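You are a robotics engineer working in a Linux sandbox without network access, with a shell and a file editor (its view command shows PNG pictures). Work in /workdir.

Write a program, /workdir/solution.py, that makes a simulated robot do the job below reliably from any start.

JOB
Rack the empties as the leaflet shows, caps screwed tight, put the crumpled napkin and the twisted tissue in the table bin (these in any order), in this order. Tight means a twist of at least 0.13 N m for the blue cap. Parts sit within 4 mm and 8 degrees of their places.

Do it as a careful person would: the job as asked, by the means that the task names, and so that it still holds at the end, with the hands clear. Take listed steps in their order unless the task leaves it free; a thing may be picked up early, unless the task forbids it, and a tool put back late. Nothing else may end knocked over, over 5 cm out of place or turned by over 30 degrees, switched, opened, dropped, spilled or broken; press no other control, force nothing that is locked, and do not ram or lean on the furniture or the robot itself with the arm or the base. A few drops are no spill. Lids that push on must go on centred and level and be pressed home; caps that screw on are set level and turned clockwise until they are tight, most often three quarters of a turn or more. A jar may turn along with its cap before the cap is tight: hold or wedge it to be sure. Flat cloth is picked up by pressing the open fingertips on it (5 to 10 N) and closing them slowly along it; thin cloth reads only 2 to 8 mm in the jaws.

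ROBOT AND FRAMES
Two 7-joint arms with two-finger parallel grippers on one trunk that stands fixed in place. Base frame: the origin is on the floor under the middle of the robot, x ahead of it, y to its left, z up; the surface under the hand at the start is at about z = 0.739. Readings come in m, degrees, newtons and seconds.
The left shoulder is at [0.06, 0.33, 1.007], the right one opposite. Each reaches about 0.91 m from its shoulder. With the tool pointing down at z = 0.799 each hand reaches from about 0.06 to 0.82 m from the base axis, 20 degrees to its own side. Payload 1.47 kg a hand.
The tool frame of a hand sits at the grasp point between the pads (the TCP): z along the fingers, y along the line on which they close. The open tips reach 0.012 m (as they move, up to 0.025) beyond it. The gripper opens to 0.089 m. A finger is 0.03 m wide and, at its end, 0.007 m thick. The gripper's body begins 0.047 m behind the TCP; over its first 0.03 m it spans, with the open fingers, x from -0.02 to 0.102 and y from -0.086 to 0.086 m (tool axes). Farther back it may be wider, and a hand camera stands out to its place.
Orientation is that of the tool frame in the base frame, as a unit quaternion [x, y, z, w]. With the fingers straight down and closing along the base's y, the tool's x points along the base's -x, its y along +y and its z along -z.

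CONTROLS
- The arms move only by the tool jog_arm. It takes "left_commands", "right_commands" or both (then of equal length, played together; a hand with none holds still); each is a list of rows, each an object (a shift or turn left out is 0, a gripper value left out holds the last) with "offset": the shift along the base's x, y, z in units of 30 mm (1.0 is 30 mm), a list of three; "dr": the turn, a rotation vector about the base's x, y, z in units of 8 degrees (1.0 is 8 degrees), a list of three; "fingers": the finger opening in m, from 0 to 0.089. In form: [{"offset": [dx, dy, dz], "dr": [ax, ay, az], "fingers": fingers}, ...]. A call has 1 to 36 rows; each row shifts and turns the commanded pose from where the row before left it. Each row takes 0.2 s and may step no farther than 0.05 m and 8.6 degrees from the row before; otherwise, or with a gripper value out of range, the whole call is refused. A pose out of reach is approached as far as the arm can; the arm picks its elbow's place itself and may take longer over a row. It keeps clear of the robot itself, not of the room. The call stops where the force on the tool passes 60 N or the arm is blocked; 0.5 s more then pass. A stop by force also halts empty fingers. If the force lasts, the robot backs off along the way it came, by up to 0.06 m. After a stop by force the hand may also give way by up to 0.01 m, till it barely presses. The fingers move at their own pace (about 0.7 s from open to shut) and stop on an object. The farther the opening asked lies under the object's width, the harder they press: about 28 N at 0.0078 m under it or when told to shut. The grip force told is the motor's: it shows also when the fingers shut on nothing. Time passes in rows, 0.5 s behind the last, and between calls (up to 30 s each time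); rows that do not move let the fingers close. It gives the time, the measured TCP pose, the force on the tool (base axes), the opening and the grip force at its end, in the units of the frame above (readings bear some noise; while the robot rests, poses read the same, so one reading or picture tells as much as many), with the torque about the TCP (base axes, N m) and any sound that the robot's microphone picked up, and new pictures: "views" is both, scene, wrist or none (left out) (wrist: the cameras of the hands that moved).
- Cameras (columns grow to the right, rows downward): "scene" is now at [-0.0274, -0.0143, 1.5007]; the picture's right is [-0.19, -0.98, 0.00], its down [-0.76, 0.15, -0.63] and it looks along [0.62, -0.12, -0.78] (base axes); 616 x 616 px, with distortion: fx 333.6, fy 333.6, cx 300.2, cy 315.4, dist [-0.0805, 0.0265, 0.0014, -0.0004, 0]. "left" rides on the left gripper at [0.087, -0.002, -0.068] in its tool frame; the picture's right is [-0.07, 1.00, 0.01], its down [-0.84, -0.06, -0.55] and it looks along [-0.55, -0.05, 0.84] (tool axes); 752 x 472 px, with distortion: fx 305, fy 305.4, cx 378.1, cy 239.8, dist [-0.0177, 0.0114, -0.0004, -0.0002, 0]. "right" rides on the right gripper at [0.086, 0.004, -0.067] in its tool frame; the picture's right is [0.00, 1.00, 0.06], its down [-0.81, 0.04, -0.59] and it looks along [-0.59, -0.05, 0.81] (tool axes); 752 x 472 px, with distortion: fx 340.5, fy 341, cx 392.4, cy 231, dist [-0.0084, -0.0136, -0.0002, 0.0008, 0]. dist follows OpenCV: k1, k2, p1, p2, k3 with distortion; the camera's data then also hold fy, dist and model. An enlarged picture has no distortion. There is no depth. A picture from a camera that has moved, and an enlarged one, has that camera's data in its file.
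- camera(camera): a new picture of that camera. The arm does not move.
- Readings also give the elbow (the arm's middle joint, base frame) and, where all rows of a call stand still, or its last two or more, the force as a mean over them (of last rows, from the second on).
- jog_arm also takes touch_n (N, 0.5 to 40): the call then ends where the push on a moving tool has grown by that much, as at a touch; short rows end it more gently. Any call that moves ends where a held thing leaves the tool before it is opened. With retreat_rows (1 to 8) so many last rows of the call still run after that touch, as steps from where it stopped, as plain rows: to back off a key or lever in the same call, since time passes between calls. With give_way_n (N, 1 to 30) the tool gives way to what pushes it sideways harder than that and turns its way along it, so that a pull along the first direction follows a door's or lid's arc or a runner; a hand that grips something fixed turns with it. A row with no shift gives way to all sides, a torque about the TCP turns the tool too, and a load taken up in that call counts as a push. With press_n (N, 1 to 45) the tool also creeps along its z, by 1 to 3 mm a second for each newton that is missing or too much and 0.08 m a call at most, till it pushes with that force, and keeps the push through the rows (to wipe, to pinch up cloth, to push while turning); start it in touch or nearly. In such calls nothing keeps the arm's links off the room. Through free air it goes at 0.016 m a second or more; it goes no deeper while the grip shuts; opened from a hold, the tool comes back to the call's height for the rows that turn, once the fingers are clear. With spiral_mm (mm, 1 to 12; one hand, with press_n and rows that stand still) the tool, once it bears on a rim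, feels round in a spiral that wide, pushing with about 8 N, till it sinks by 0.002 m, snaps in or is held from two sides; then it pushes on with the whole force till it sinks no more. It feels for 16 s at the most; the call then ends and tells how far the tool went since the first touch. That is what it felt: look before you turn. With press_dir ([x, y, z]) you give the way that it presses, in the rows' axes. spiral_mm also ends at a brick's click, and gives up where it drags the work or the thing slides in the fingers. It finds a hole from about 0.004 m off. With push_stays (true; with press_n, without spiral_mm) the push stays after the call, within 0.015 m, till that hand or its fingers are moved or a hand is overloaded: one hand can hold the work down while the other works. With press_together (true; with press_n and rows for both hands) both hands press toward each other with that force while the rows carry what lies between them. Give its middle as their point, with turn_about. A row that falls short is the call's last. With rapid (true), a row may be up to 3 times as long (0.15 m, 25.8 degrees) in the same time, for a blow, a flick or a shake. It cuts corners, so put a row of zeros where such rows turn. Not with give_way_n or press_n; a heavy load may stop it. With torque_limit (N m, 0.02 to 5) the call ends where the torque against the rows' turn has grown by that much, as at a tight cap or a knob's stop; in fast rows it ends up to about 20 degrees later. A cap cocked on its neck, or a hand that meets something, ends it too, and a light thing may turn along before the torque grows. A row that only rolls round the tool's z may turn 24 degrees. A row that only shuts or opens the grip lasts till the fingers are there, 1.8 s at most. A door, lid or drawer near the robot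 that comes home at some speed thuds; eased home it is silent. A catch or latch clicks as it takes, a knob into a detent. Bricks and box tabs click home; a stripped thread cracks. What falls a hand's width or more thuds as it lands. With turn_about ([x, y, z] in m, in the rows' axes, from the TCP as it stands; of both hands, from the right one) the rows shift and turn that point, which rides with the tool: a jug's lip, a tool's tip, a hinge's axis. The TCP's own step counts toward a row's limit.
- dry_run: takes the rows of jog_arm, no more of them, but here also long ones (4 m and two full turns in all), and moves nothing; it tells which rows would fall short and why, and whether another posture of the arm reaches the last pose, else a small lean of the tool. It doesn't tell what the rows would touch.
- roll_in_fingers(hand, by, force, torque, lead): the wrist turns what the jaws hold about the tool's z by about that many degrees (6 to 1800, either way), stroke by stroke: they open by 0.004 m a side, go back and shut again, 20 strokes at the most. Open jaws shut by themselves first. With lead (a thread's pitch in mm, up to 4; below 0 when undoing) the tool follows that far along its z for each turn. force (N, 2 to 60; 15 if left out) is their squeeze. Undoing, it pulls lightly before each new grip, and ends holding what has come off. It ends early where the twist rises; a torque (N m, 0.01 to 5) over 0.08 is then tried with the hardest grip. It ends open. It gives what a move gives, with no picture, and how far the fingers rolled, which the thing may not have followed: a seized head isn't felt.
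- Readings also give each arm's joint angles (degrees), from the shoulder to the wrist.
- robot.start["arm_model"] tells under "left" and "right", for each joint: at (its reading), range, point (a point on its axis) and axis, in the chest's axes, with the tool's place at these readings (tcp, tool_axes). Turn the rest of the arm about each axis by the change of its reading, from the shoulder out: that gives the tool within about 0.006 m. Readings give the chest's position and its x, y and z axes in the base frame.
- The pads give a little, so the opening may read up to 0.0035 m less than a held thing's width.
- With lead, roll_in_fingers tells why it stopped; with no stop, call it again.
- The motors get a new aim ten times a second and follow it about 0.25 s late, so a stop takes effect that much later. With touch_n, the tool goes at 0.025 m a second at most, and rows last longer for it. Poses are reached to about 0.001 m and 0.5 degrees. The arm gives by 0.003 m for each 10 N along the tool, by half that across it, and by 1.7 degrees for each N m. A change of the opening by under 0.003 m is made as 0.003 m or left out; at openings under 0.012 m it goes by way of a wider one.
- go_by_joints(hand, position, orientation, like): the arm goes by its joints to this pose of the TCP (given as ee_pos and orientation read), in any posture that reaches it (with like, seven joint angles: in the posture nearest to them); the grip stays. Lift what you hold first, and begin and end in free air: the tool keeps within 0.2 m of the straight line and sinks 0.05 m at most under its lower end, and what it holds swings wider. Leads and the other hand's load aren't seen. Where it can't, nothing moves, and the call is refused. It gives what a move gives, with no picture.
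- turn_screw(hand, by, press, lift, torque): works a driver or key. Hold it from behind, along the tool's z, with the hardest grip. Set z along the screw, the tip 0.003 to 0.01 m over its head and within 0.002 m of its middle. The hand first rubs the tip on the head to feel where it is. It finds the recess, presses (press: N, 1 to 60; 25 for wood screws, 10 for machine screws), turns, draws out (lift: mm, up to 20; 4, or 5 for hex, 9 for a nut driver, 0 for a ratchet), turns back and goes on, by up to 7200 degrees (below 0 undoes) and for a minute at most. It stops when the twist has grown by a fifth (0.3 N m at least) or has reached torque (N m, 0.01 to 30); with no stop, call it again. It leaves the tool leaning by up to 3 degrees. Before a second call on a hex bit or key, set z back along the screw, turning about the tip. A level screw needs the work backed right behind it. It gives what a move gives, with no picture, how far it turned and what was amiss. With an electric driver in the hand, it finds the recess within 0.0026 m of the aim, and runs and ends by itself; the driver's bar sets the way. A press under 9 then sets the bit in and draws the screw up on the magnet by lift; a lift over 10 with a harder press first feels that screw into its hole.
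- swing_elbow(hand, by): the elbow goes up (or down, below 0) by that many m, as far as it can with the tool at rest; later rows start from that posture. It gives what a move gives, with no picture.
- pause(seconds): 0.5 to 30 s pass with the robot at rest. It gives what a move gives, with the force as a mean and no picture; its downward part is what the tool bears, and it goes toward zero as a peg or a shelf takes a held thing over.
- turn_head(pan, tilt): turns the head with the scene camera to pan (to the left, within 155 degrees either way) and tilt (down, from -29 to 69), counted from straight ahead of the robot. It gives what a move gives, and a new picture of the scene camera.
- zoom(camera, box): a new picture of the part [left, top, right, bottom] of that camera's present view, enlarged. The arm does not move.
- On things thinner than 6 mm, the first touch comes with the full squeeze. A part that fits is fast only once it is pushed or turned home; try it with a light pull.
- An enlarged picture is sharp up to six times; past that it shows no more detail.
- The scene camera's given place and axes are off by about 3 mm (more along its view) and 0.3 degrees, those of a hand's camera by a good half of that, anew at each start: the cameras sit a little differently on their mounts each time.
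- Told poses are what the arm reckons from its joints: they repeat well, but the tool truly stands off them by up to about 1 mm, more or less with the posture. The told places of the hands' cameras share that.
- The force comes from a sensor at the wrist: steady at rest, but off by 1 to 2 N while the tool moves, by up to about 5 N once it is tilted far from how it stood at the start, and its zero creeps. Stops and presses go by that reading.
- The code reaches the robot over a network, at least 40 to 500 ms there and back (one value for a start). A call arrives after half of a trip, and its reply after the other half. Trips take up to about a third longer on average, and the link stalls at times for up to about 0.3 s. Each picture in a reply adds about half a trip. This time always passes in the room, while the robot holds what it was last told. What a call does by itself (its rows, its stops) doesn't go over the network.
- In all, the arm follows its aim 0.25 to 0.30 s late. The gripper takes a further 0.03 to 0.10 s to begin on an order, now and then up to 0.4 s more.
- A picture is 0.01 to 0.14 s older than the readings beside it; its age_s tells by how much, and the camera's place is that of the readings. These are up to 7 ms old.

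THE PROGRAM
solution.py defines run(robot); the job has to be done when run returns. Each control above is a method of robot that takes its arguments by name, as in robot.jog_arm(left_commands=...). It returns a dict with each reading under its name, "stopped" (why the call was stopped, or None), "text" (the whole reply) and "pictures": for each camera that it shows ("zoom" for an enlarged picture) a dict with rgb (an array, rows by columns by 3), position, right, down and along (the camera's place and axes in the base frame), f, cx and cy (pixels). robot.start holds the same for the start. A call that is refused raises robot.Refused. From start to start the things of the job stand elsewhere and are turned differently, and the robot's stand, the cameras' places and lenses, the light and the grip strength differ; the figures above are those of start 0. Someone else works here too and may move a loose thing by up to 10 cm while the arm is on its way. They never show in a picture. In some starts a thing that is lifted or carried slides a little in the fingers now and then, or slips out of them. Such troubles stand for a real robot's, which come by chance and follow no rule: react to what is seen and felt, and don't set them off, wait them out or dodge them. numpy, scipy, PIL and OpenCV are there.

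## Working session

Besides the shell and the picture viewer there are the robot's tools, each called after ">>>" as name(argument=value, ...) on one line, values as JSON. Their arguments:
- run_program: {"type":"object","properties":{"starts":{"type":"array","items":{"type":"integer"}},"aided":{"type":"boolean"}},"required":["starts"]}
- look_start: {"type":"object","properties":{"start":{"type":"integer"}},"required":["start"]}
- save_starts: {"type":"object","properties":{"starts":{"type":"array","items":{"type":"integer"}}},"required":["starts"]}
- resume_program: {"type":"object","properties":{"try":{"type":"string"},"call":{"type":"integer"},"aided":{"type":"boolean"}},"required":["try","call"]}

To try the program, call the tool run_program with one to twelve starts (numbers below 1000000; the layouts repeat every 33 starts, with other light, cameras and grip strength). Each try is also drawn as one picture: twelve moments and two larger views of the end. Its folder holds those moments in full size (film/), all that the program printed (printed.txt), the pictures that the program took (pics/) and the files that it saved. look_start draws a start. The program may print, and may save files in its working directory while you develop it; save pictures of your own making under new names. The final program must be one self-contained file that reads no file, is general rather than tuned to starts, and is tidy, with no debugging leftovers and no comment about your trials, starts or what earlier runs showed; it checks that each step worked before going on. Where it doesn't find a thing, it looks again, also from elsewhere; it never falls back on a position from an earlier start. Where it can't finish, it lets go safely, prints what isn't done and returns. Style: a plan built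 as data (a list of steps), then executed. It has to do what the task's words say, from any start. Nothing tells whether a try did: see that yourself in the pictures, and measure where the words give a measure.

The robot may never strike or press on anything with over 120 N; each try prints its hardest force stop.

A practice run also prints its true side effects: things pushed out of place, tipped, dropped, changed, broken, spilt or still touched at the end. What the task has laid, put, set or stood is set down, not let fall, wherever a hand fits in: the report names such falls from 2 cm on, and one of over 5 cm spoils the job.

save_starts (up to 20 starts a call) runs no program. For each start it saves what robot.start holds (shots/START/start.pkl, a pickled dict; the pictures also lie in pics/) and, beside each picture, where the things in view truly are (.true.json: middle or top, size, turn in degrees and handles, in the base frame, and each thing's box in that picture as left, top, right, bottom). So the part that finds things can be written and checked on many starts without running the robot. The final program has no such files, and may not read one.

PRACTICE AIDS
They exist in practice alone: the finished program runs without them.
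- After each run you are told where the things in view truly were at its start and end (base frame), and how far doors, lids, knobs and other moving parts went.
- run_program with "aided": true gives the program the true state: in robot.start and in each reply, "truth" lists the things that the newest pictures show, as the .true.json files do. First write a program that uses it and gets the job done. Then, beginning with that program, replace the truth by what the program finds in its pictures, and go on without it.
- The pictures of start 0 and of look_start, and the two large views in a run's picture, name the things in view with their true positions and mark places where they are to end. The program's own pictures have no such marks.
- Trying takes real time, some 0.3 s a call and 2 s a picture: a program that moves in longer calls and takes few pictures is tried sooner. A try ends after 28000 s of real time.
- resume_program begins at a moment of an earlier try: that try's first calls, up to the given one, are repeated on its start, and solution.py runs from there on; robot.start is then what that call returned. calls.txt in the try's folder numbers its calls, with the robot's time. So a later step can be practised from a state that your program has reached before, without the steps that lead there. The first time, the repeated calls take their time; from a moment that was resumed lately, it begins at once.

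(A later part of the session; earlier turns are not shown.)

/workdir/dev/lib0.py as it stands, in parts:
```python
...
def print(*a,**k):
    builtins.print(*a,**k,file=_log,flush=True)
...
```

```bash
cd /workdir; cat > solution.py <<'E'
import random,numpy as np
def run(robot):
    def g(w,n=1):
        return robot.jog_arm(right_commands=[{"fingers":w/1000}]*n)
    def s(r): return f"{r['right_grip_width']*1000:.1f}:{r['right_finger_force']}"+("L" if r['stopped'] else "")+("CRACK" if 'crack' in r['text'] else "")
    def mv(d,n=1): robot.jog_arm(right_commands=[{"offset":(np.array(d)/30/n).tolist()}]*n)
    y=np.array([np.sin(np.radians(20)),-np.cos(np.radians(20)),0])
    W=[52.5]
    def light(): g(W[0]+3.5);g(W[0]+.3);g(W[0]+3.5);g(W[0]-.3)
    def t(name,f):
        g(70); f(); r=g(W[0]-1.2); print(name,s(r))
        if r['right_finger_force']<0.4: W[0]-=1.7; light()
    light()
    t('same',lambda:0)
    t('wait',lambda:robot.pause(seconds=30))
    t('away',lambda:(mv([0,0,60],2),mv([0,0,-60],4)))
    for d in (0.6,-1.3,1.3,-2.5,2.5,-4,4): t(f'off{d}',lambda:mv(y*d))
    t('up',lambda:mv([0,0,-6]))
    t('yaw',lambda:robot.jog_arm(right_commands=[{"dr":[0,0,1]}]*5))
    t('yaw',lambda:robot.jog_arm(right_commands=[{"dr":[0,0,1]}]*5))
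    g(70)
E
```

```text
(no output)
```

>>> resume_program(try="024_start49", call=286)

```text
start 49: the program ran to its end; ended at 601 s after 44 calls; force stops 0; side effects: none; picture: runs/029_start49/film.png
truly, at the start (base frame, m): drained bottle middle [0.689, -0.291, 0.825], turned 62.0 degrees; drained bottle middle [0.476, -0.345, 0.764], turned 174.0 degrees; drained can middle [0.455, -0.178, 0.806], turned 176.0 degrees; used tumbler middle [0.59, -0.21, 0.783], turned 9.0 degrees; used tumbler middle [0.635, -0.371, 0.783], turned -3.0 degrees; paper cup middle [0.615, 0.402, 0.775], turned 30.0 degrees; blue cap middle [0.432, 0.034, 0.746], turned 5.0 degrees; blue cap middle [0.427, 0.196, 0.746], turned -42.0 degrees; crumpled napkin middle [0.44, 0.373, 0.752]; twisted tissue middle [0.476, 0.254, 0.75]; table bin middle [0.654, 0.22, 0.803], turned -66.0 degrees; clearing caddy middle [0.637, -0.014, 0.759], turned -100.0 degrees
truly, at the end (base frame, m): drained bottle middle [0.697, 0.068, 0.831], turned 65.0 degrees; drained bottle middle [0.681, -0.021, 0.831], turned -157.0 degrees; drained can middle [0.457, -0.18, 0.806], turned 174.0 degrees; used tumbler middle [0.59, -0.21, 0.783], turned 9.0 degrees; used tumbler middle [0.635, -0.371, 0.783], turned -3.0 degrees; paper cup middle [0.615, 0.402, 0.775], turned 30.0 degrees; blue cap middle [0.697, 0.068, 0.913], turned -107.0 degrees; blue cap middle [0.681, -0.021, 0.913], turned 161.0 degrees; crumpled napkin middle [0.44, 0.373, 0.752]; table bin top [0.654, 0.22, 0.744], turned -66.0 degrees; twisted tissue middle [0.476, 0.254, 0.75]; clearing caddy middle [0.637, -0.014, 0.759], turned -100.0 degrees
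same 52.5:2.9
wait 52.5:2.7
away 52.5:2.4
off0.6 52.5:2.6
off-1.3 52.5:2.4
off1.3 52.5:2.5
off-2.5 52.5:2.5
off2.5 52.5:3.0
off-4 52.5:2.2
off4 52.5:2.9
up 52.5:3.1
yaw 52.5:3.2
yaw 52.8:3.2
```

```bash
cd /workdir
cat > solution.py <<'E'
import random,numpy as np
def run(robot):
    def g(w,n=1):
        return robot.jog_arm(right_commands=[{"fingers":w/1000}]*n)
    def s(r): return f"{r['right_grip_width']*1000:.1f}:{r['right_finger_force']}"+("L" if r['stopped'] else "")+("CRACK" if 'crack' in r['text'] else "")
    o=[]
    for w in np.arange(54,49,-0.4):
        g(w+3.3); r=g(w); o.append(f'{w:.1f}>{s(r)}')
        if r['right_finger_force']>1.2: break
    print(*o); o=[]
    for i in range(4):
        g(w+3.3); o.append(s(g(w)))
    print('light',*o); o=[]
    for i in range(3):
        g(w+3.3); o.append(s(g(w-0.7)))
    print('.7',*o); o=[]
    for i in range(3):
        g(w+3.3); a=g(w); r=g(w-3.05); p=robot.pause(seconds=10); o.append(s(a)+'>'+s(r)+'>'+s(p))
    print('touch+3',*o); o=[]
    for d in (1,1,1,2,2,2,3,3,3,4):
        g(w+5); o.append(f'{d}>'+s(g(w-d)))
    print(*o)
    g(70)
E
```

```text
(no output)
```

>>> resume_program(try="024_start52", call=105)

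```text
start 52: the program ran to its end; ended at 363 s after 67 calls; force stops 0; side effects: clr bottle broken; clr bottle broken; picture: runs/030_start52/film.png
truly, at the start (base frame, m): drained bottle middle [0.79, 0.042, 0.819], turned 53.0 degrees; drained bottle middle [0.574, -0.327, 0.761], turned 139.0 degrees; drained can middle [0.45, -0.084, 0.801], turned -43.0 degrees; used tumbler middle [0.428, 0.258, 0.779], turned -126.0 degrees; used tumbler middle [0.793, -0.239, 0.779], turned 69.0 degrees; paper cup middle [0.469, 0.476, 0.771], turned -154.0 degrees; blue cap middle [0.605, -0.23, 0.744], turned -93.0 degrees; blue cap middle [0.47, 0.132, 0.744], turned 48.0 degrees; crumpled napkin middle [0.472, 0.392, 0.75]; table bin top [0.649, 0.296, 0.743], turned 115.0 degrees; twisted tissue middle [0.506, 0.272, 0.748]; clearing caddy middle [0.611, -0.013, 0.756], turned -101.0 degrees; table bin middle [0.649, 0.296, 0.805], turned 115.0 degrees
truly, at the end (base frame, m): drained bottle middle [0.67, 0.065, 0.825], turned 54.0 degrees; drained bottle middle [0.573, -0.327, 0.761], turned 139.0 degrees; drained can middle [0.45, -0.084, 0.801], turned -43.0 degrees; used tumbler middle [0.428, 0.258, 0.779], turned -126.0 degrees; used tumbler middle [0.793, -0.239, 0.779], turned 69.0 degrees; paper cup middle [0.469, 0.476, 0.771], turned -154.0 degrees; blue cap middle [0.605, -0.23, 0.744], turned -93.0 degrees; blue cap middle [0.47, 0.132, 0.744], turned 48.0 degrees; crumpled napkin middle [0.472, 0.392, 0.75]; twisted tissue middle [0.506, 0.272, 0.748]; clearing caddy middle [0.611, -0.013, 0.756], turned -101.0 degrees
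54.0>53.8:0.0 53.6>53.8:0.0 53.2>52.6:0.2 52.8>52.6:0.1 52.4>51.9:0.5 52.0>51.9:0.4 51.6>51.5:0.9 51.2>51.5:0.7 50.8>51.1:0.6 50.4>50.7:1.6
light 50.3:0.0L 50.3:0.1 50.3:0.0 50.3:0.0
.7 49.5:0.1 49.5:0.6 49.5:0.0
touch+3 50.7:0.0>47.6:3.1>47.6:2.5 50.3:0.1>48.0:1.9>48.0:1.5 49.9:0.0>47.6:2.3>47.6:2.2
1>49.5:0.3 1>49.5:0.3 1>49.5:0.1 2>48.8:0.0LCRACK 2>48.8:0.0 2>48.8:0.1 3>48.0:0.0 3>48.0:0.1 3>48.0:0.1 4>46.4:1.4
```

```bash
cd /workdir; cat > solution.py <<'E'
import random,numpy as np
def run(robot):
    def g(w,n=1):
        return robot.jog_arm(right_commands=[{"fingers":w/1000}]*n)
    def s(r): return f"{r['right_grip_width']*1000:.1f}:{r['right_finger_force']}"+("L" if r['stopped'] else "")+("CRACK" if 'crack' in r['text'] else "")
    print('in',*[s(g(51.5))+'>'+s(g(48.45)) for i in range(12)])
    print('far',*[s(g(60))[:0]+s(g(51.5))+'>'+s(g(48.45)) for i in range(12)])
    print('far52.5',*[s(g(60))[:0]+s(g(52.5))+'>'+s(g(49.45)) for i in range(8)])
    print('deep',*[s(g(51.5))+'>'+s(g(48.45))+'>'+s(g(45.4)) for i in range(6)])
    g(70)
E
```

```text
(no output)
```

>>> resume_program(try="024_start52", call=105)

```text
start 52: the program ran to its end; ended at 385 s after 103 calls; force stops 0; side effects: clr bottle broken; clr bottle broken; picture: runs/031_start52/film.png
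truly, at the start (base frame, m): drained bottle middle [0.79, 0.042, 0.819], turned 53.0 degrees; drained bottle middle [0.574, -0.327, 0.761], turned 139.0 degrees; drained can middle [0.45, -0.084, 0.801], turned -43.0 degrees; used tumbler middle [0.428, 0.258, 0.779], turned -126.0 degrees; used tumbler middle [0.793, -0.239, 0.779], turned 69.0 degrees; paper cup middle [0.469, 0.476, 0.771], turned -154.0 degrees; blue cap middle [0.605, -0.23, 0.744], turned -93.0 degrees; blue cap middle [0.47, 0.132, 0.744], turned 48.0 degrees; crumpled napkin middle [0.472, 0.392, 0.75]; table bin top [0.649, 0.296, 0.743], turned 115.0 degrees; twisted tissue middle [0.506, 0.272, 0.748]; clearing caddy middle [0.611, -0.013, 0.756], turned -101.0 degrees; table bin middle [0.649, 0.296, 0.805], turned 115.0 degrees
truly, at the end (base frame, m): drained bottle middle [0.67, 0.065, 0.825], turned 54.0 degrees; drained bottle middle [0.573, -0.326, 0.761], turned 139.0 degrees; drained can middle [0.45, -0.084, 0.801], turned -43.0 degrees; used tumbler middle [0.428, 0.258, 0.779], turned -126.0 degrees; used tumbler middle [0.793, -0.239, 0.779], turned 69.0 degrees; paper cup middle [0.469, 0.476, 0.771], turned -154.0 degrees; blue cap middle [0.605, -0.23, 0.744], turned -93.0 degrees; blue cap middle [0.47, 0.132, 0.744], turned 48.0 degrees; crumpled napkin middle [0.472, 0.392, 0.75]; table bin top [0.649, 0.296, 0.743], turned 115.0 degrees; twisted tissue middle [0.506, 0.272, 0.748]; clearing caddy middle [0.611, -0.013, 0.756], turned -101.0 degrees
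in 51.9:0.1>49.1:4.8 51.9:0.4>48.4:0.0LCRACK 51.5:0.0>48.4:0.1 51.5:0.1>48.4:0.1 51.5:0.0>48.4:0.1 51.5:0.1>48.4:0.1 51.5:0.0>48.4:0.0 51.5:0.0>48.8:0.1 51.5:0.1>48.8:0.0 51.5:0.1>48.4:0.0 51.5:0.0>48.8:0.0 51.5:0.1>48.8:0.1
far 51.5:0.0>48.8:0.0 51.5:0.2>48.8:0.0 51.5:0.0>48.8:0.0 51.5:0.0>48.8:0.1 51.5:0.0>48.8:0.2 51.5:0.1>48.8:0.1 51.5:0.1>48.8:0.0 51.5:0.1>48.8:0.2 51.5:0.0>48.8:0.1 51.5:0.0>48.8:0.2 51.5:0.1>48.8:0.1 51.5:0.0>48.8:0.0
far52.5 52.6:0.1>49.5:0.1 52.6:0.1>49.5:0.0 52.6:0.0>49.5:0.1 52.6:0.0>49.5:0.0 52.6:0.1>49.5:0.1 52.6:0.0>49.5:0.2 52.6:0.1>49.5:0.1 52.6:0.1>49.5:0.0
deep 52.6:0.1>48.8:0.2>46.4:3.3 51.9:0.2>48.4:0.6>46.0:2.2L 51.5:0.1>48.8:0.1>45.2:3.2 51.9:0.1>48.0:0.2>46.0:2.0 51.5:0.1>48.4:0.1>45.2:3.3 50.7:0.1>48.0:0.0>46.0:2.4
```

```bash
cd /workdir; cat > solution.py <<'E'
import random,numpy as np
def run(robot):
    def g(w,n=1):
        return robot.jog_arm(left_commands=[{"fingers":w/1000}]*n)
    def s(r): return f"{r['left_grip_width']*1000:.1f}:{r['left_finger_force']}"+("L" if r['stopped'] else "")+("CRACK" if 'crack' in r['text'] else "")
    for w in np.arange(27.5,20.9,-0.5):
        print(w,*[s(g(w+3.4))[:0]+s(g(w)) for i in range(5)])
    g(50)
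E
```

```text
(no output)
```

>>> resume_program(try="024_start52", call=77)

```text
start 52: the program ran to its end; ended at 392 s after 141 calls; force stops 0; side effects: clr bottle broken; picture: runs/032_start52/film.png
truly, at the start (base frame, m): drained bottle middle [0.79, 0.042, 0.819], turned 53.0 degrees; drained bottle middle [0.574, -0.327, 0.761], turned 139.0 degrees; drained can middle [0.45, -0.084, 0.801], turned -43.0 degrees; used tumbler middle [0.428, 0.258, 0.779], turned -126.0 degrees; used tumbler middle [0.793, -0.239, 0.779], turned 69.0 degrees; paper cup middle [0.469, 0.476, 0.771], turned -154.0 degrees; blue cap middle [0.605, -0.23, 0.744], turned -93.0 degrees; blue cap middle [0.47, 0.132, 0.744], turned 48.0 degrees; crumpled napkin middle [0.472, 0.392, 0.75]; table bin top [0.649, 0.296, 0.743], turned 115.0 degrees; twisted tissue middle [0.506, 0.272, 0.748]; clearing caddy middle [0.611, -0.013, 0.756], turned -101.0 degrees; table bin middle [0.649, 0.296, 0.805], turned 115.0 degrees
truly, at the end (base frame, m): drained bottle middle [0.791, 0.043, 0.819], turned 52.0 degrees; drained bottle middle [0.574, -0.327, 0.761], turned 139.0 degrees; drained can middle [0.45, -0.084, 0.801], turned -43.0 degrees; used tumbler middle [0.428, 0.258, 0.779], turned -126.0 degrees; used tumbler middle [0.793, -0.239, 0.779], turned 69.0 degrees; paper cup middle [0.469, 0.476, 0.771], turned -154.0 degrees; blue cap middle [0.605, -0.23, 0.744], turned -93.0 degrees; blue cap middle [0.47, 0.132, 0.744], turned 48.0 degrees; crumpled napkin middle [0.472, 0.392, 0.75]; twisted tissue middle [0.506, 0.272, 0.748]; leaflet middle [0.996, -0.032, 0.88], turned -87.0 degrees; clearing caddy middle [0.611, -0.013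, 0.756], turned -101.0 degrees; table bin middle [0.649, 0.296, 0.805], turned 115.0 degrees
27.5 27.7:0.1 27.7:0.1 27.7:0.0 27.7:0.0 27.7:0.0
27.0 26.9:0.0 26.9:0.0 26.9:0.0 26.9:0.1 26.9:0.0
26.5 26.9:0.1 26.9:0.1 26.9:0.1 26.9:0.1 26.9:0.1
26.0 26.1:0.0 26.1:0.0 26.1:0.0 26.1:0.0 26.1:0.0
25.5 26.1:0.2 26.1:0.0 26.1:0.1 26.1:0.2 26.1:0.0
25.0 25.4:1.1 25.7:1.2 25.4:1.4 25.4:1.4 25.7:0.7
24.5 25.0:0.1LCRACK 25.0:0.2 25.0:0.0 25.0:0.0 25.0:0.1
24.0 23.8:0.0 23.8:0.0 23.8:0.1 23.8:0.0 23.8:0.0
23.5 23.8:0.0 23.8:0.0 23.8:0.2 23.8:0.0 23.8:0.2
23.0 23.0:0.6 23.0:0.5 23.0:0.5 23.0:0.0 23.0:0.0
22.5 22.6:1.0 23.0:0.6 22.6:0.8 23.0:1.3 23.0:0.4
22.0 22.2:0.0L 22.2:0.0 22.2:0.0 22.2:0.1 22.2:0.1
21.5 21.5:1.2 21.8:0.0 21.8:0.9 21.8:0.3 21.5:1.4
21.0 21.5:0.7 21.5:1.3 21.5:1.4 21.5:2.3 21.5:1.1
```

```bash
cd /workdir; cat > /tmp/a2.py <<'E'
import glob,sys
for d in sorted(glob.glob('runs/02[0-4]*')+glob.glob('runs/01[89]*')):
    o=[];cur=None
    for l in open(d+'/log.txt'):
        w=l.split()
        if len(w)>5 and w[1]=='transfer': cur=w[3]; n=0; o.append('|'+cur[:3]+w[2][0]) if cur in('glass','cap','cup') else None
        if len(w)>2 and w[1]=='grip' and cur in('glass','cap','cup') and float(w[5][:-1])>.3 and (cur!='cap' or n<1): n+=1; o.append(f'{float(w[4])-float(w[2]):.1f}:{w[5][:-1]}')
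    if o: print(d[5:],' '.join(o)[:260])
E
python3 /tmp/a2.py
```

```text
018_start0 |capr 11.9:27.6 |capr 11.6:28.2 |glal |glal 1.8:18.2 |glar 2.0:18.8 |cupl 0.5:0.7 |cupr |cupr |cupr 0.0:1.0 |cupr 0.5:1.9
018_start9 |capl 11.3:28.4 |capl 11.9:27.8 |capl 11.9:28.7
019_start34 |capr 12.1:28.0 |capr 11.7:28.5 |capr 12.1:28.0
019_start35 |capl 11.8:28.5 |capr 11.8:27.9 |glar 2.0:18.3 |glal 2.0:18.2 |cupr 2.8:6.4
019_start36 |capl 11.8:27.7 |capl 11.8:28.0 |glar 2.4:18.6 |glar 2.8:16.6 |cupr 1.3:2.4
019_start37 |capr |capr 11.8:27.8 |capr 11.8:27.5 |glar 1.9:18.9 |glar 1.5:18.4 |glal 2.3:19.0 |cupr 0.9:2.9
019_start38 |capr 12.0:28.2 |capr 12.0:27.5 |capr 11.9:27.4 |capr 11.1:28.0 |capr 11.5:28.2 |capr 11.9:27.9 |capr 11.9:28.2 |capr 11.5:27.9
019_start39 |capl 11.3:27.7 |capl 11.6:28.2 |glal 1.3:18.3 |glal 1.6:18.5 |cupr 1.7:3.1
021_start40 |capr 11.6:28.3 |capr 11.6:27.9 |capr 11.4:28.1 |glal 2.1:19.0 |glar 2.1:18.8 |cupr 2.0:3.3
021_start41 |capr 11.8:28.1 |capr 11.8:27.8 |glal 1.2:18.4 |glal 2.0:18.9 |cupr |cupr 1.0:2.9
021_start48 |capl 12.1:27.6 |capr 11.6:27.8 |glar 0.8:3.7 2.8:16.1 |glal 1.3:18.5 |cupr 0.1:2.8
022_start42 |capl 11.5:27.4 |capl 11.9:27.9 |capl 11.9:27.6 |capl 11.9:28.0 |capl 11.5:28.2 |capl 11.5:27.8 |capl 11.9:28.0 |capl 11.5:28.5 |glal 2.4:18.8 |glal 2.4:17.1 |cupr -0.4:1.6 -0.1:0.9 0.3:1.1 -0.9:2.7
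022_start43 |capr 11.5:27.6 |capr 11.5:27.9 |glar 2.0:18.9 |glal 1.2:18.4 |cupr 1.7:4.3
022_start44 |capl 11.6:27.8 |capr 11.6:27.7 |capl 11.6:28.4 |capr 11.8:27.3 |capr 11.6:27.8 |capr 11.8:27.6 |capr 11.8:27.8 |capr 11.8:28.2 |capr 11.6:27.9 |capr 11.8:28.3 |glal 2.2:18.8 |glar 2.2:16.3 |cupl 1.3:3.1 |cupr 1.3:2.6
022_start45 |capl 11.3:27.9 |capl 12.1:28.3 |capl 11.5:27.9 |capr 11.5:28.5 |capr 11.5:27.7 |glar 1.7:17.8 |glal 1.1:2.8 3.1:16.6
024_start42 |capl 11.5:28.2 |capl 11.9:28.0 |glal 2.4:18.6 |glal 2.4:19.2 |cupr 0.4:1.9 0.3:0.7 2.3:6.0
024_start44 |capl 11.7:27.6 |capr 11.5:27.8 |glar 2.3:18.2 |glar 1.3:17.9
024_start49 |capl 11.5:27.4 |capr 11.9:28.2 |glar 0.7:2.2 2.7:18.8 |glar 1.1:27.0 |cupl 1.6:3.4
024_start50 |capr 11.5:27.8 |capr 11.5:28.0 |glar 1.9:18.3 |glar 1.9:19.0 |cupr -0.4:1.8 0.4:0.6 1.1:0.6 0.0:1.7 0.3:1.3 |cupr 0.4:1.4 0.3:1.2 0.7:2.2
024_start51 |capr 11.7:28.2 |capr 11.7:28.0 |glar 1.7:18.6 |glar 1.7:18.2 |cupr 2.2:4.8
```

```bash
cd /workdir; cat > solution.py <<'E'
import random,numpy as np
def run(robot):
    def g(w,n=1):
        return robot.jog_arm(left_commands=[{"fingers":w/1000}]*n)
    def s(r): return f"{r['left_grip_width']*1000:.1f}:{r['left_finger_force']}"+("L" if r['stopped'] else "")+("CRACK" if 'crack' in r['text'] else "")
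    def turn(a): r=robot.jog_arm(left_commands=[{"dr":[0,0,a/8/8]}]*8); print('turn',r['left_ee_pos'],r['stopped'])
    print('free',*[s(g(w+3.4+random.random()*3))[:0]+f'{w:.1f}>'+s(g(w))[:4] for w in np.arange(31,27,-.2)])
    print(25,*[s(g(40 if i%2 else 28.4))[:0]+s(g(25)) for i in range(16)])
    print(24.8,*[s(g(40 if i%2 else 28.4))[:0]+s(g(24.8)) for i in range(10)])
    print(23,*[s(g(40))[:0]+s(g(23)) for i in range(10)])
    g(40); turn(45)
    print(25,*[s(g(40))[:0]+s(g(25)) for i in range(2)])
    print(22,*[s(g(40))[:0]+s(g(22)) for i in range(10)])
    g(40); turn(-45); turn(-45)
    print(25,*[s(g(40))[:0]+s(g(25)) for i in range(2)])
    print(23.7,*[s(g(40))[:0]+s(g(23.7)) for i in range(10)])
    g(50)
E
```

```text
(no output)
```

>>> resume_program(try="024_start52", call=77)

```text
start 52: the program ran to its end; ended at 415 s after 166 calls; force stops 0; side effects: none; picture: runs/033_start52/film.png
truly, at the start (base frame, m): drained bottle middle [0.79, 0.042, 0.819], turned 53.0 degrees; drained bottle middle [0.574, -0.327, 0.761], turned 139.0 degrees; drained can middle [0.45, -0.084, 0.801], turned -43.0 degrees; used tumbler middle [0.428, 0.258, 0.779], turned -126.0 degrees; used tumbler middle [0.793, -0.239, 0.779], turned 69.0 degrees; paper cup middle [0.469, 0.476, 0.771], turned -154.0 degrees; blue cap middle [0.605, -0.23, 0.744], turned -93.0 degrees; blue cap middle [0.47, 0.132, 0.744], turned 48.0 degrees; crumpled napkin middle [0.472, 0.392, 0.75]; table bin top [0.649, 0.296, 0.743], turned 115.0 degrees; twisted tissue middle [0.506, 0.272, 0.748]; clearing caddy middle [0.611, -0.013, 0.756], turned -101.0 degrees; table bin middle [0.649, 0.296, 0.805], turned 115.0 degrees
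truly, at the end (base frame, m): drained bottle middle [0.79, 0.041, 0.819], turned 52.0 degrees; drained bottle middle [0.574, -0.327, 0.761], turned 139.0 degrees; drained can middle [0.45, -0.084, 0.801], turned -43.0 degrees; used tumbler middle [0.428, 0.258, 0.779], turned -126.0 degrees; used tumbler middle [0.793, -0.239, 0.779], turned 69.0 degrees; paper cup middle [0.469, 0.476, 0.771], turned -154.0 degrees; blue cap middle [0.605, -0.23, 0.744], turned -93.0 degrees; blue cap middle [0.47, 0.132, 0.744], turned 48.0 degrees; crumpled napkin middle [0.472, 0.392, 0.75]; twisted tissue middle [0.506, 0.272, 0.748]; leaflet middle [0.996, -0.032, 0.88], turned -87.0 degrees; clearing caddy middle [0.611, -0.013, 0.756], turned -101.0 degrees; table bin middle [0.649, 0.296, 0.805], turned 115.0 degrees
free 31.0>30.8 30.8>30.8 30.6>30.8 30.4>30.8 30.2>29.6 30.0>29.6 29.8>29.6 29.6>29.6 29.4>29.6 29.2>28.9 29.0>28.9 28.8>28.9 28.6>28.9 28.4>28.9 28.2>27.7 28.0>27.7 27.8>27.7 27.6>27.7 27.4>27.7 27.2>26.9
25 25.0:2.3 25.4:1.4 25.7:0.4 25.7:0.6 25.4:1.5 25.7:1.0 25.7:0.5 25.4:1.6 25.7:0.4 25.7:0.8 25.4:1.6 25.7:1.0 25.7:0.6 25.4:1.7 25.7:0.6 25.7:0.4
24.8 25.4:0.9 25.4:0.9 25.0:1.6 25.4:0.9 25.7:0.2 25.4:1.3 25.7:1.1 25.4:1.5 25.4:1.1 25.4:1.3
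23 24.6:3.8 24.6:4.9 24.6:3.6 24.6:5.2 24.6:4.1 24.6:5.0 24.6:3.6 24.2:4.9 24.6:4.0 24.6:5.3
turn [0.7843, 0.0443, 0.9124] None
25 25.4:1.3 25.7:0.6
22 23.8:8.8 23.8:6.8 23.0:6.1 23.8:3.9 23.8:5.8 23.8:3.9 23.0:5.0 23.8:4.2 23.8:4.6 23.8:3.8
turn [0.7844, 0.0438, 0.9119] None
turn [0.7847, 0.0444, 0.9114] None
25 25.7:0.7 25.7:0.5
23.7 25.0:3.0 25.0:2.4 25.0:3.0 25.0:3.4 25.0:2.9 25.0:3.0 25.0:3.3 25.0:3.2 25.0:3.2 25.0:2.7
```

```bash
cd /workdir
cat > solution.py <<'E'
import random,numpy as np
def run(robot):
    def g(w,n=1):
        return robot.jog_arm(right_commands=[{"fingers":w/1000}]*n)
    def s(r): return f"{r['right_grip_width']*1000:.1f}:{r['right_finger_force']}"+("L" if r['stopped'] else "")+("CRACK" if 'crack' in r['text'] else "")
    def mv(d,n=1,a=0): robot.jog_arm(right_commands=[{"offset":(np.array(d)/30/n).tolist(),"dr":[0,0,a/8/n]}]*n)
    print('first',s(g(50.4)))
    g(70); mv([0,0,60],2)
    print('free',*[s(g(w+4+random.random()*9))[:0]+f'{w:.2f}>'+s(g(w))[:4] for w in np.arange(55,48,-.25)])
    g(70); mv([0,0,-60],4)
    for w,a in ((50.4,0),(49.4,0),(50.4,0),(49.4,0),(51.4,0),(51.4,40),(51.4,40),(50.4,-120)):
        g(70); mv([0,0,60],2); mv([0,0,0],16,a); g(0,3); g(70); mv([0,0,-60],4)
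        print(w,s(g(w)))
    g(70)
E
```

```text
(no output)
```

>>> resume_program(try="024_start49", call=286)

```text
start 49: the program ran to its end; ended at 686 s after 118 calls; force stops 0; side effects: none; picture: runs/034_start49/film.png
truly, at the start (base frame, m): drained bottle middle [0.689, -0.291, 0.825], turned 62.0 degrees; drained bottle middle [0.476, -0.345, 0.764], turned 174.0 degrees; drained can middle [0.455, -0.178, 0.806], turned 176.0 degrees; used tumbler middle [0.59, -0.21, 0.783], turned 9.0 degrees; used tumbler middle [0.635, -0.371, 0.783], turned -3.0 degrees; paper cup middle [0.615, 0.402, 0.775], turned 30.0 degrees; blue cap middle [0.432, 0.034, 0.746], turned 5.0 degrees; blue cap middle [0.427, 0.196, 0.746], turned -42.0 degrees; crumpled napkin middle [0.44, 0.373, 0.752]; twisted tissue middle [0.476, 0.254, 0.75]; table bin middle [0.654, 0.22, 0.803], turned -66.0 degrees; clearing caddy middle [0.637, -0.014, 0.759], turned -100.0 degrees
truly, at the end (base frame, m): drained bottle middle [0.697, 0.068, 0.831], turned 65.0 degrees; drained bottle middle [0.681, -0.021, 0.831], turned -157.0 degrees; drained can middle [0.458, -0.179, 0.806], turned 176.0 degrees; used tumbler middle [0.59, -0.21, 0.783], turned 9.0 degrees; used tumbler middle [0.635, -0.371, 0.783], turned -3.0 degrees; paper cup middle [0.615, 0.402, 0.775], turned 30.0 degrees; blue cap middle [0.697, 0.068, 0.913], turned -107.0 degrees; blue cap middle [0.681, -0.021, 0.913], turned 161.0 degrees; crumpled napkin middle [0.44, 0.373, 0.752]; table bin top [0.654, 0.22, 0.744], turned -66.0 degrees; twisted tissue middle [0.476, 0.254, 0.75]; clearing caddy middle [0.637, -0.014, 0.759], turned -100.0 degrees
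first 52.5:3.0
free 55.00>55.3 54.75>55.3 54.50>53.9 54.25>53.9 54.00>53.9 53.75>53.9 53.50>53.2 53.25>53.2 53.00>53.2 52.75>53.2 52.50>52.2 52.25>52.2 52.00>52.2 51.75>52.2 51.50>51.1 51.25>51.1 51.00>51.1 50.75>51.1 50.50>50.0 50.25>50.0 50.00>50.0 49.75>50.0 49.50>49.3 49.25>49.3 49.00>49.3 48.75>49.3 48.50>47.9 48.25>47.9
50.4 52.5:5.3
49.4 52.2:7.0
50.4 52.5:5.4
49.4 52.2:7.1
51.4 52.5:3.0
51.4 52.5:3.3
51.4 52.8:3.2
50.4 52.5:5.6
```

```bash
cd /workdir; cat > solution.py <<'E'
import random,numpy as np
def run(robot):
    def g(w,n=1):
        return robot.jog_arm(right_commands=[{"fingers":w/1000}]*n)
    def s(r): return f"{r['right_grip_width']*1000:.1f}:{r['right_finger_force']}"+("L" if r['stopped'] else "")+("CRACK" if 'crack' in r['text'] else "")
    y=np.array([np.sin(np.radians(43)),-np.cos(np.radians(43)),0]); x=np.array([np.cos(np.radians(43)),np.sin(np.radians(43)),0])
    at=[0]
    def t(w):
        d=random.uniform(-1,1); g(72); robot.jog_arm(right_commands=[{"offset":(y*(d-at[0])/30).tolist()}]); at[0]=d
        return g(w,3)
    for w,N in ((49.1,14),(50.1,14),(49.1,8),(48.1,8)):
        o=[]
        for i in range(N):
            r=t(w); o.append(s(r))
            if r['right_finger_force']<.3: break
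        print(w,*o)
        g(72); robot.jog_arm(right_commands=[{"offset":(x*-12/30).tolist()}])
    g(70)
E
```

```text
(no output)
```

>>> resume_program(try="024_start52", call=105)

```text
start 52: the program ran to its end; ended at 361 s after 87 calls; force stops 0; side effects: clr bottle broken; picture: runs/035_start52/film.png
truly, at the start (base frame, m): drained bottle middle [0.79, 0.042, 0.819], turned 53.0 degrees; drained bottle middle [0.574, -0.327, 0.761], turned 139.0 degrees; drained can middle [0.45, -0.084, 0.801], turned -43.0 degrees; used tumbler middle [0.428, 0.258, 0.779], turned -126.0 degrees; used tumbler middle [0.793, -0.239, 0.779], turned 69.0 degrees; paper cup middle [0.469, 0.476, 0.771], turned -154.0 degrees; blue cap middle [0.605, -0.23, 0.744], turned -93.0 degrees; blue cap middle [0.47, 0.132, 0.744], turned 48.0 degrees; crumpled napkin middle [0.472, 0.392, 0.75]; table bin top [0.649, 0.296, 0.743], turned 115.0 degrees; twisted tissue middle [0.506, 0.272, 0.748]; clearing caddy middle [0.611, -0.013, 0.756], turned -101.0 degrees; table bin middle [0.649, 0.296, 0.805], turned 115.0 degrees
truly, at the end (base frame, m): drained bottle middle [0.67, 0.065, 0.825], turned 54.0 degrees; drained bottle middle [0.573, -0.328, 0.761], turned 139.0 degrees; drained can middle [0.45, -0.084, 0.801], turned -43.0 degrees; used tumbler middle [0.428, 0.258, 0.779], turned -126.0 degrees; used tumbler middle [0.793, -0.239, 0.779], turned 69.0 degrees; paper cup middle [0.469, 0.476, 0.771], turned -154.0 degrees; blue cap middle [0.605, -0.23, 0.744], turned -93.0 degrees; blue cap middle [0.47, 0.132, 0.744], turned 48.0 degrees; crumpled napkin middle [0.472, 0.392, 0.75]; table bin top [0.649, 0.296, 0.743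], turned 115.0 degrees; twisted tissue middle [0.506, 0.272, 0.748]; clearing caddy middle [0.611, -0.013, 0.756], turned -101.0 degrees
49.1 49.9:2.8 49.9:2.3 49.9:2.6 49.9:3.2 49.9:2.8 49.9:2.1 49.9:2.7 49.9:2.7 49.1:0.1L
50.1 50.3:0.1
49.1 49.5:0.9 49.1:0.7 49.5:1.2 49.5:0.8 49.9:0.9 49.1:0.8 49.5:0.8 49.5:0.3
48.1 48.8:2.9 48.4:3.3 48.8:1.1 48.8:1.8 48.4:3.1 48.8:1.0 48.8:1.3 48.4:2.8
```

```bash
cd /workdir
cat src/30_plan.py
```

```text
# ---------------------------------------------------------------------------------------------
# Choosing grasps and routes
# ---------------------------------------------------------------------------------------------

FAR = 0.03          # clearances beyond this do not matter
TALLEST = 0.21      # nothing that may have been moved stands higher than this
TIGHT = 0.0015      # the least clearance for a slow, straight approach
TIPPING = (57, -31)     # the tilts between which a cap is tipped by a quarter turn
SPARE = 0.0015      # kept in hand while planning, so that a plan holds when things sit a little differently


@dataclass(eq=False)
class Limb:
    """A stretch of the arm that is at rest."""
    start: np.ndarray
    end: np.ndarray
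    radius: float

    def skin(self):
        ball = self.radius * unit(np.array([d for d in product((-1, 0, 1), repeat=3) if any(d)]))
        return np.vstack([self.start + ball, self.end + ball])

    def distance(self, points):
        run = self.end - self.start
        nearest = self.start + np.clip((points - self.start) @ run / (run @ run), 0, 1)[..., None] * run
        return np.linalg.norm(points - nearest, axis=-1) - self.radius


def nearest_body(points, bodies, far=FAR):
    """The least distance from these bodies over the last axis of points."""
    least = np.full(points.shape[:-1], far)
    for body in bodies:
        skin = body.skin()
        near = np.all((points > skin.min(0) - far) & (points < skin.max(0) + far), axis=-1)
        least[near] = np.minimum(least[near], body.distance(points[near]))
    return least.min(-1)


def lookout(table, side):
    """Where a hand waits: high above the table, its camera on its own half of it."""
    away = table.point(-0.2, 0.45 if side == "left" else -0.45) - SHOULDER[side]
    yaw = angle_of(away)
    x, y, _ = SHOULDER[side] + 0.35 * bearing(yaw)
    return np.array([x, y, 1.30, yaw, 27 + np.degrees(np.arctan2(np.hypot(*away[:2]) - 0.35, 0.68))])


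class Space:
    """The room that one arm moves in while the other waits."""

    def __init__(self, world, side, without=None, spare=0.0):
        self.side, self.table, self.setbacks, self.spare = side, world.table, world.setbacks, spare
        other = SIDES[side == "left"]
        waiting = lookout(world.table, other)
        *_, elbow, wrist = posture(other, waiting)
        self.bodies = [body for body in world.bodies() if body is not without]
        self.bodies += [Limb(elbow, wrist, 0.07), Limb(wrist, waiting[:3], 0.11)]

    def clearance(self, poses, opening, load=None, between_fingers=None):
        """How clear hand, forearm and load keep in each pose; -1 where the arm does not reach it."""
        slack, _, elbow, wrist = posture(self.side, poses)
        able = slack > 3 * self.spare - 0.010
        fingers, rest = (to_base(poses[able], cloud) for cloud in hand_points(round(opening * 1000)))
        forearm = elbow[able][:, None] + np.linspace(0.3, 1, 6)[:, None] * (wrist - elbow)[able][:, None]
        if load:
            fingers = np.concatenate([fingers, to_base(poses[able], load.skin())], axis=1)
        hand, floor = np.concatenate([fingers, rest], axis=1), self.table.centre[2]
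        clear = np.full(len(poses), -1.0)
        clear[able] = np.min([
            nearest_body(hand, self.bodies),
            nearest_body(rest, [between_fingers] if between_fingers else []) + 0.004,
            nearest_body(forearm, self.bodies, 0.1) - 0.07,
            np.minimum(self.table.distance(hand).min(-1), self.table.distance(forearm).min(-1) - 0.07),
            np.minimum(rest[..., 2].min(-1) - 0.004, fingers[..., 2].min(-1) + 0.015) - floor], axis=0)
        return clear - self.spare

    def column_clearance(self, poses, opening, rise, between_fingers=None):
        """The least clearance on the way straight down to each pose from this far above."""
        column = poses[:, None] + np.linspace(0, rise, 4)[:, None] * [0, 0, 1, 0, 0]
        able = posture(self.side, column)[0].min(-1) > 4 * self.spare - 0.006
        clear = np.full(len(poses), -1.0)
        clear[able] = self.clearance(column[able].reshape(-1, 5), opening, None, between_fingers).reshape(-1, 4).min(-1)
        return clear

    def windings(self, poses):
        """These poses with their yaw counted in each way that the last joint might allow, clockwise."""
        poses = np.vstack([poses + [0, 0, 0, turn, 0] for turn in (-360, 0, 360)])
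        poses = poses[np.abs(poses[:, 3] - angle_of(poses[:, :3] - SHOULDER[self.side])) < 200]
        return poses[np.argsort(-poses[:, 3], kind="stable")]

    def novelty(self, poses):
        """A liking for some yaws and tilts that shifts with each setback, so that no attempt repeats the last."""
        phases = np.radians(poses[:, 3:] * [1, 6] + self.setbacks * np.array([137, 100]))
        return 0.25 * min(self.setbacks, 4) * np.cos(phases).sum(1)

    def best_pose(self, poses, opening, rise, between_fingers=None, least=TIGHT):
        """The pose that is best come down on from this far above, and its merit."""
        poses = self.windings(poses)
        clear = self.column_clearance(poses, opening, rise, between_fingers)
        merit = np.interp(clear, [TIGHT, 0.007, 0.018], [-6, -2, 0]) - (posture(self.side, poses)[1] / 140) ** 2
        merit = np.where(clear >= least, merit + self.novelty(poses), -np.inf)
        return poses[np.argmax(merit)] if clear.max() >= least else None, merit.max()

    def viewpoints(self, target, span):
        """Clear poses from which the hand's camera looks at a point from this far."""
        yaw, tilt = (grid.ravel() for grid in np.meshgrid(ALL_ROUND, (0.0, 15.0, 30.0, 45.0, 60.0)))
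        sight = np.array([0.087, 0.0, -0.068]) + span * np.array([-0.45, 0.0, 0.89])
        poses = self.windings(np.column_stack([target - tool_axes(yaw, tilt) @ sight, yaw, tilt]))
        return poses[(self.clearance(poses, WIDE_OPEN) >= FAR) & (posture(self.side, poses)[0] > 0)]

    def waypoints(self, start, goal, laden):
        """Poses that a route may turn at: above its ends, nearer to the shoulder and round about it."""
        shoulder, nodes = SHOULDER[self.side], [] if laden else [lookout(self.table, self.side)]
        tilts = {start[4], goal[4]} | (set() if laden else {20.0})
        for end in (start, goal):
            ahead, span = float(angle_of(end[:3] - shoulder)), gap(end, shoulder)
            places = [(0, min(span, most)) for most in (span, 0.60, 0.52, 0.42)] + [(-14, span), (14, span)]
            for (swing, reach), yaw, tilt, height in product(places, {start[3], goal[3], ahead}, tilts,
                                                             (0, 0.12, 0.19, 0.25, 0.32, 0.40)):
                x, y, _ = shoulder + reach * bearing(ahead + swing)
                nodes.append([x, y, max(end[2], self.table.centre[2] + height), yaw, tilt])
        return np.unique(np.round(nodes, 4), axis=0)

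    def route(self, start, goal, opening, load=None):
        """The corners of a clear way between two poses, as high and with as wide a berth as can be had; or None."""
        ends = np.array([start, goal])
        at_ends = self.clearance(ends, opening, load)

        def snag(berth, a, b):
            poses = between(a, b, 0.012, 6.0)
            away = np.linalg.norm((poses[:, None] - ends) * [1, 1, 1, 0.001, 0.001], axis=-1)
            needed = np.where(away < 0.1, at_ends - 0.002 + 0.12 * away, berth).min(-1, initial=berth)
            for first in range(min(len(poses), 3)):
                lacking = needed[first::3] - self.clearance(poses[first::3], opening, load)
                if lacking.max() > 0:
                    return poses[first::3][np.argmax(lacking)]
            return None

        if at_ends[1] < 0:
            return None
        nodes = self.waypoints(start, goal, bool(load))
        clear = self.clearance(nodes, opening, load)
        for berth in (0.028, 0.015, 0.006):
            free = np.vstack([ends, nodes[clear > berth]])
            lowest = to_base(free, load.skin() if load else np.array([fingertip(opening) * UP]))[..., 2].min(-1)
            way = best_way(free, np.maximum(self.table.centre[2] + TALLEST - lowest, 0), partial(snag, berth))
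            if way is not None:
                return way
        return None


def best_way(nodes, depths, snag):
    """The corners of a short way from the first node to the second that shuns going across at some depth.

    Legs are tried as they come up: snag tells where one is blocked. Legs that pass near a snag are tried last.
    """
    legs = (nodes[:, None] - nodes) * [1, 1, 1, 0.002, 0.002]
    across = np.linalg.norm(legs * [1, 1, 0, 1, 1], axis=-1)
    cost = 0.05 + np.linalg.norm(legs, axis=-1) + 12 * across * (depths[:, None] + depths)
    passed = set()
    for _ in range(400):
        before, path = dijkstra(cost, indices=1, return_predecessors=True)[1], [0]
        if before[0] < 0:
            break
        while path[-1] != 1:
            path.append(before[path[-1]])
        for leg in zip(path, path[1:]):
            if leg not in passed and (pose := snag(*nodes[list(leg)])) is not None:
                cost[leg] = cost[leg[::-1]] = np.inf
                sights = unit((nodes - pose) * [1, 1, 1, 0.0003, 0.001])
                cost += 0.3 * (sights @ sights.T < -0.9)
                break
            passed.add(leg)
        else:
            return nodes[path[1:]]
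    return None


def pose_with(load, foot, yaws, tilt=None):
    """The poses that bring a load's foot to a point, one for each yaw; the load upright unless a tilt is given."""
    yaws = np.atleast_1d(yaws)
    if tilt is None:
        tilt = np.degrees(np.arctan2(load.axis[0], -load.axis[2]))
    return np.column_stack([foot - tool_axes(yaws, tilt) @ load.foot, yaws, np.full(len(yaws), tilt)])


@dataclass
class Grasp:
    """A way to hold a thing: where it then is in the tool frame, and the poses that take it so."""
    tilt: float         # the tool's tilt at which the thing stands upright
    load: Thing
    poses: np.ndarray
    width: float
    rise: float         # from this far above, the fingers are clear of the thing
    merit: float
    slid: object = 0.0  # how the thing has moved in the fingers since

    @property
    def opening(self):
        return min(self.width + (0.026 if self.load.kind.name == "paper" else 0.018), WIDE_OPEN)

    @property
    def release(self):
        """The opening at which the thing is let go."""
        return self.width + (0.004 if self.load.kind.name == "paper" else 0.010)


def grasp_of(thing, tilt, skew=0.0):
    """The grasp in which a thing stands upright when the tool has this tilt. A paper may be taken askew."""
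    t = np.radians(tilt)
    up = np.array([np.sin(t), 0, -np.cos(t)])
    merit = -(tilt / 30) ** 2 * (1 if tilt > 0 else 3) - (skew / 18) ** 2
    width = 2 * thing.profile[1].max()
    if thing.kind.name == "paper":
        foot = np.array([0, 0, fingertip(PAPER_PINCH)]) - (0.002 + 0.016 * abs(np.sin(t))) * up
        load = Thing(thing.kind, foot, up, np.array([2 * PAPER_MIDDLE, thing.height / 2]))
        yaws = angle_of(thing.axis) + np.unique([-skew, skew, 180 - skew, 180 + skew])
        return Grasp(tilt, load, pose_with(load, thing.middle - PAPER_MIDDLE * UP, yaws), width, 0.065, merit)
    if thing.upright:
        x = -0.012 * np.sin(t)
        level = max(thing.height - thing.kind.bite, 0.0025 + (0.016 - abs(x)) * abs(np.sin(t)))
        width = 2 * thing.radius(np.linspace(level, thing.height)).max()
        load = replace(thing, foot=np.array([x, 0, fingertip(width)]) - level * up, axis=up)
        return Grasp(tilt, load, pose_with(load, thing.foot, ALL_ROUND), width, thing.height - level + 0.035, merit)
    grip = np.array([0, 0, fingertip(width) - (0.004 if thing.kind.name == "cap" else 0.014)])
    load = replace(thing, foot=grip - 0.58 * thing.height * up, axis=up)
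    yaw, lean = (angle_of(thing.axis), tilt - 90) if tilt > 0 else (angle_of(thing.axis) + 180, tilt + 90)
    return Grasp(tilt, load, pose_with(load, thing.foot, yaw, lean), width, 0.08, -((abs(tilt) - 55) / 30) ** 2)


def picks(world, thing):
    """Each way to take a thing: the space, the grasp, the pose and their merit."""
    tilts = (-75, -65, -55, -45, -33, 45, 57, 65, 75) if thing.toppled else (0, 8, 16, 24, 32, 40, 48, 56, -10, -20, -30)
    spaces = [Space(world, side, thing, SPARE) for side in SIDES]
    for skew, tilt, space in product((0, 12, 24, 36) if thing.kind.name == "paper" else [0], tilts, spaces):
        grasp = grasp_of(thing, float(tilt), skew)
        pose, merit = space.best_pose(grasp.poses, grasp.opening, grasp.rise, thing)
        if pose is not None:
            yield space, grasp, pose, grasp.merit + merit


@dataclass
class Stand:
    """A landing: the thing is to stand upright on a point, come down on from some way above."""
    foot: np.ndarray
    rise: float = 0.05
    gently = 0.006      # the last stretch, where a touch is expected

    def pose(self, space, grasp):
        """The best pose to let go in, and its merit."""
        stood = replace(grasp.load, foot=self.foot, axis=UP)
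        return space.best_pose(pose_with(grasp.load, self.foot, ALL_ROUND), grasp.release,
                               max(self.rise, grasp.rise - 0.015), stood)


class Neck(Stand):
    """A landing on a bottle's neck, from where the hand can turn clockwise as far as may be."""
    gently = CAP_SEATED + 0.005

    def stroke(self, space, grasp):
        """The poses of the longest turn round the neck."""
        poses = space.windings(pose_with(grasp.load, self.foot, ALL_ROUND))
        free = (space.column_clearance(poses, grasp.opening, self.rise) > 0.008) & (posture(space.side, poses)[0] > 0.01)
        first, last, _ = best_run(np.where(free, 1.0, -100.0))
        return poses[first:last]

    def pose(self, space, grasp):
        poses = self.stroke(space, grasp)
        return (poses[0], -20 / len(poses)) if len(poses) > 4 else (None, -np.inf)


@dataclass
class Drop:
    """A landing inside the bin, as far down as the hand fits with room to spare."""
    foot: np.ndarray
    height: float
    rise: float = 0.10

    def pose(self, space, grasp):
        for depth in (0.030, 0.020, 0.010, 0.0):
            poses = np.array([[*(self.foot + (self.height - depth) * UP), yaw, tilt]
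                              for yaw in ALL_ROUND[::2] for tilt in (0, 15, 30, 45)])
            poses[:, :3] -= 0.015 * tool_axes(poses[:, 3], poses[:, 4])[..., 2] * [1, 1, 0]
            pose, merit = space.best_pose(poses, grasp.release, self.rise, least=0.008)
            if pose is not None:
                return pose, merit / 3 + 100 * (depth - 0.03)
        return None, -np.inf


def landing_of(world, step):
    if step.thing == "paper":
        return Drop(world.bin.foot, world.bin.height)
    return Neck(world.racked(step).foot, 0.04) if step.thing == "cap" else Stand(world.racked(step).foot, 0.06)


@dataclass
class Transfer:
    """How one hand takes a thing and brings it to a landing."""
    side: str
    thing: Thing
    grasp: Grasp
    pick: np.ndarray
    landing: object


def best_transfer(world, things, landing):
    """The best way to bring one of these things to a landing, or None."""
    found, best = [], -np.inf
    for thing in things:
        for space, grasp, pick, taking in picks(world, thing):
            place, leaving = landing.pose(space, grasp) if taking > best - 1.5 else (None, 0)
            if place is not None:
                best = max(best, taking + leaving)
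                found.append((taking + leaving, space, place, Transfer(space.side, thing, grasp, pick, landing)))
    for _, space, place, transfer in sorted(found, key=lambda entry: -entry[0])[:4]:
        grasp = transfer.grasp
        if space.route(raised(transfer.pick, grasp.rise), raised(place, landing.rise), grasp.width, grasp.load) is not None:
            return transfer
    return None


def free_spots(world, origin, goal, without=None, count=12):
    """Points of the table with room round them, those on the way from an origin to a goal first."""
    spots = world.table.grid(0.025)[3:-3, 3:-3].reshape(-1, 3)
    others = [body for body in world.bodies() if body is not without]
    room = nearest_body(spots[:, None] + np.array([0.01, 0.03, 0.12])[:, None] * UP, others, 0.11)
    reach = np.sort([np.linalg.norm((spots - shoulder)[:, :2], axis=1) for shoulder in SHOULDER.values()], axis=0)
    detour = np.linalg.norm(spots - origin, axis=1) + np.linalg.norm(spots - goal, axis=1)
    merit = np.where((room > 0.05) & (reach[0] < 0.66) & (reach[0] > 0.36),
                     10 * room - 0.5 * detour - 2 * np.maximum(reach[1] - 0.66, 0), -np.inf)
    for _ in range(count):
        spot = spots[np.argmax(merit)]
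        if np.isfinite(merit.max()):
            yield spot
        merit[np.linalg.norm(spots - spot, axis=1) < 0.2 / np.sqrt(count)] = -np.inf


def relay(world, thing, onward=None):
    """A way to set a thing down on a free spot; if a landing is given, one from which it can go on to that."""
    for spot in free_spots(world, thing.middle, onward.foot if onward else thing.middle, thing if onward else None):
        stood = thing.set_down(spot)
        after = replace(world, loose=[stood if other is thing else other for other in world.loose])
        transfer = best_transfer(world, [thing], Stand(spot))
        if transfer and (onward is None or best_transfer(after, [stood], onward)):
            return transfer
    return None


def tipping_pose(cap, yaw, tilt, offset, height):
    """The pose that has a cap's middle this high above its spot, held at the fingers' very ends and this far off centre."""
    pivot = np.array([offset, 0, fingertip(2 * cap.radius(0)) - 0.002])
    return np.array([*(cap.at(height) - tool_axes(yaw, tilt) @ pivot), yaw, tilt])


def room_to_tip(world, holder, grasp, origin):
    """A free spot where the holder can set down a cap, and the side and yaw of a hand that can tip it there."""
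    for spot, side in product(free_spots(world, origin, origin, count=60), SIDES):
        cap, space = grasp.load.set_down(spot), Space(world, side, spare=SPARE)
        yaws = angle_of(spot - SHOULDER[side]) + np.arange(-140.0, 141.0, 7.0)
        sweeps = [[tipping_pose(cap, yaw, tilt, -0.005, 0.012) for tilt in np.linspace(*TIPPING, 5)] for yaw in yaws]
        fit = space.column_clearance(np.vstack(sweeps), grasp.opening, 0.05).reshape(len(yaws), -1).min(1) > 0
        ease = np.where(fit, posture(side, np.array(sweeps))[0].min(1), -1)
        if fit.any() and Stand(spot).pose(Space(world, holder), grasp)[0] is not None:
            return spot, side, yaws[np.argmax(ease)]
    raise Setback("there is no room to turn the cap over")


def next_transfer(world, name, landing):
    """What to move next so that a thing of this name gets to its landing: the thing, or what hems it in."""
    things = [thing for thing in world.loose if thing.kind.name == name]
    transfer = best_transfer(world, [thing for thing in things if not thing.toppled], landing)
    for thing in things:
        transfer = transfer or (any(picks(world, thing)) and relay(world, thing, landing))
    for thing in things if not transfer else ():
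        def hindrance(other):
            rest = replace(world, loose=[loose for loose in world.loose if loose is not other])
            return not any(picks(rest, thing)), gap(other.middle, thing.middle)

        neighbours = [other for other in world.loose if other is not thing and gap(other.middle, thing.middle) < 0.16]
        for other in sorted(neighbours, key=hindrance):
            transfer = transfer or relay(world, other)
    return transfer or None
```

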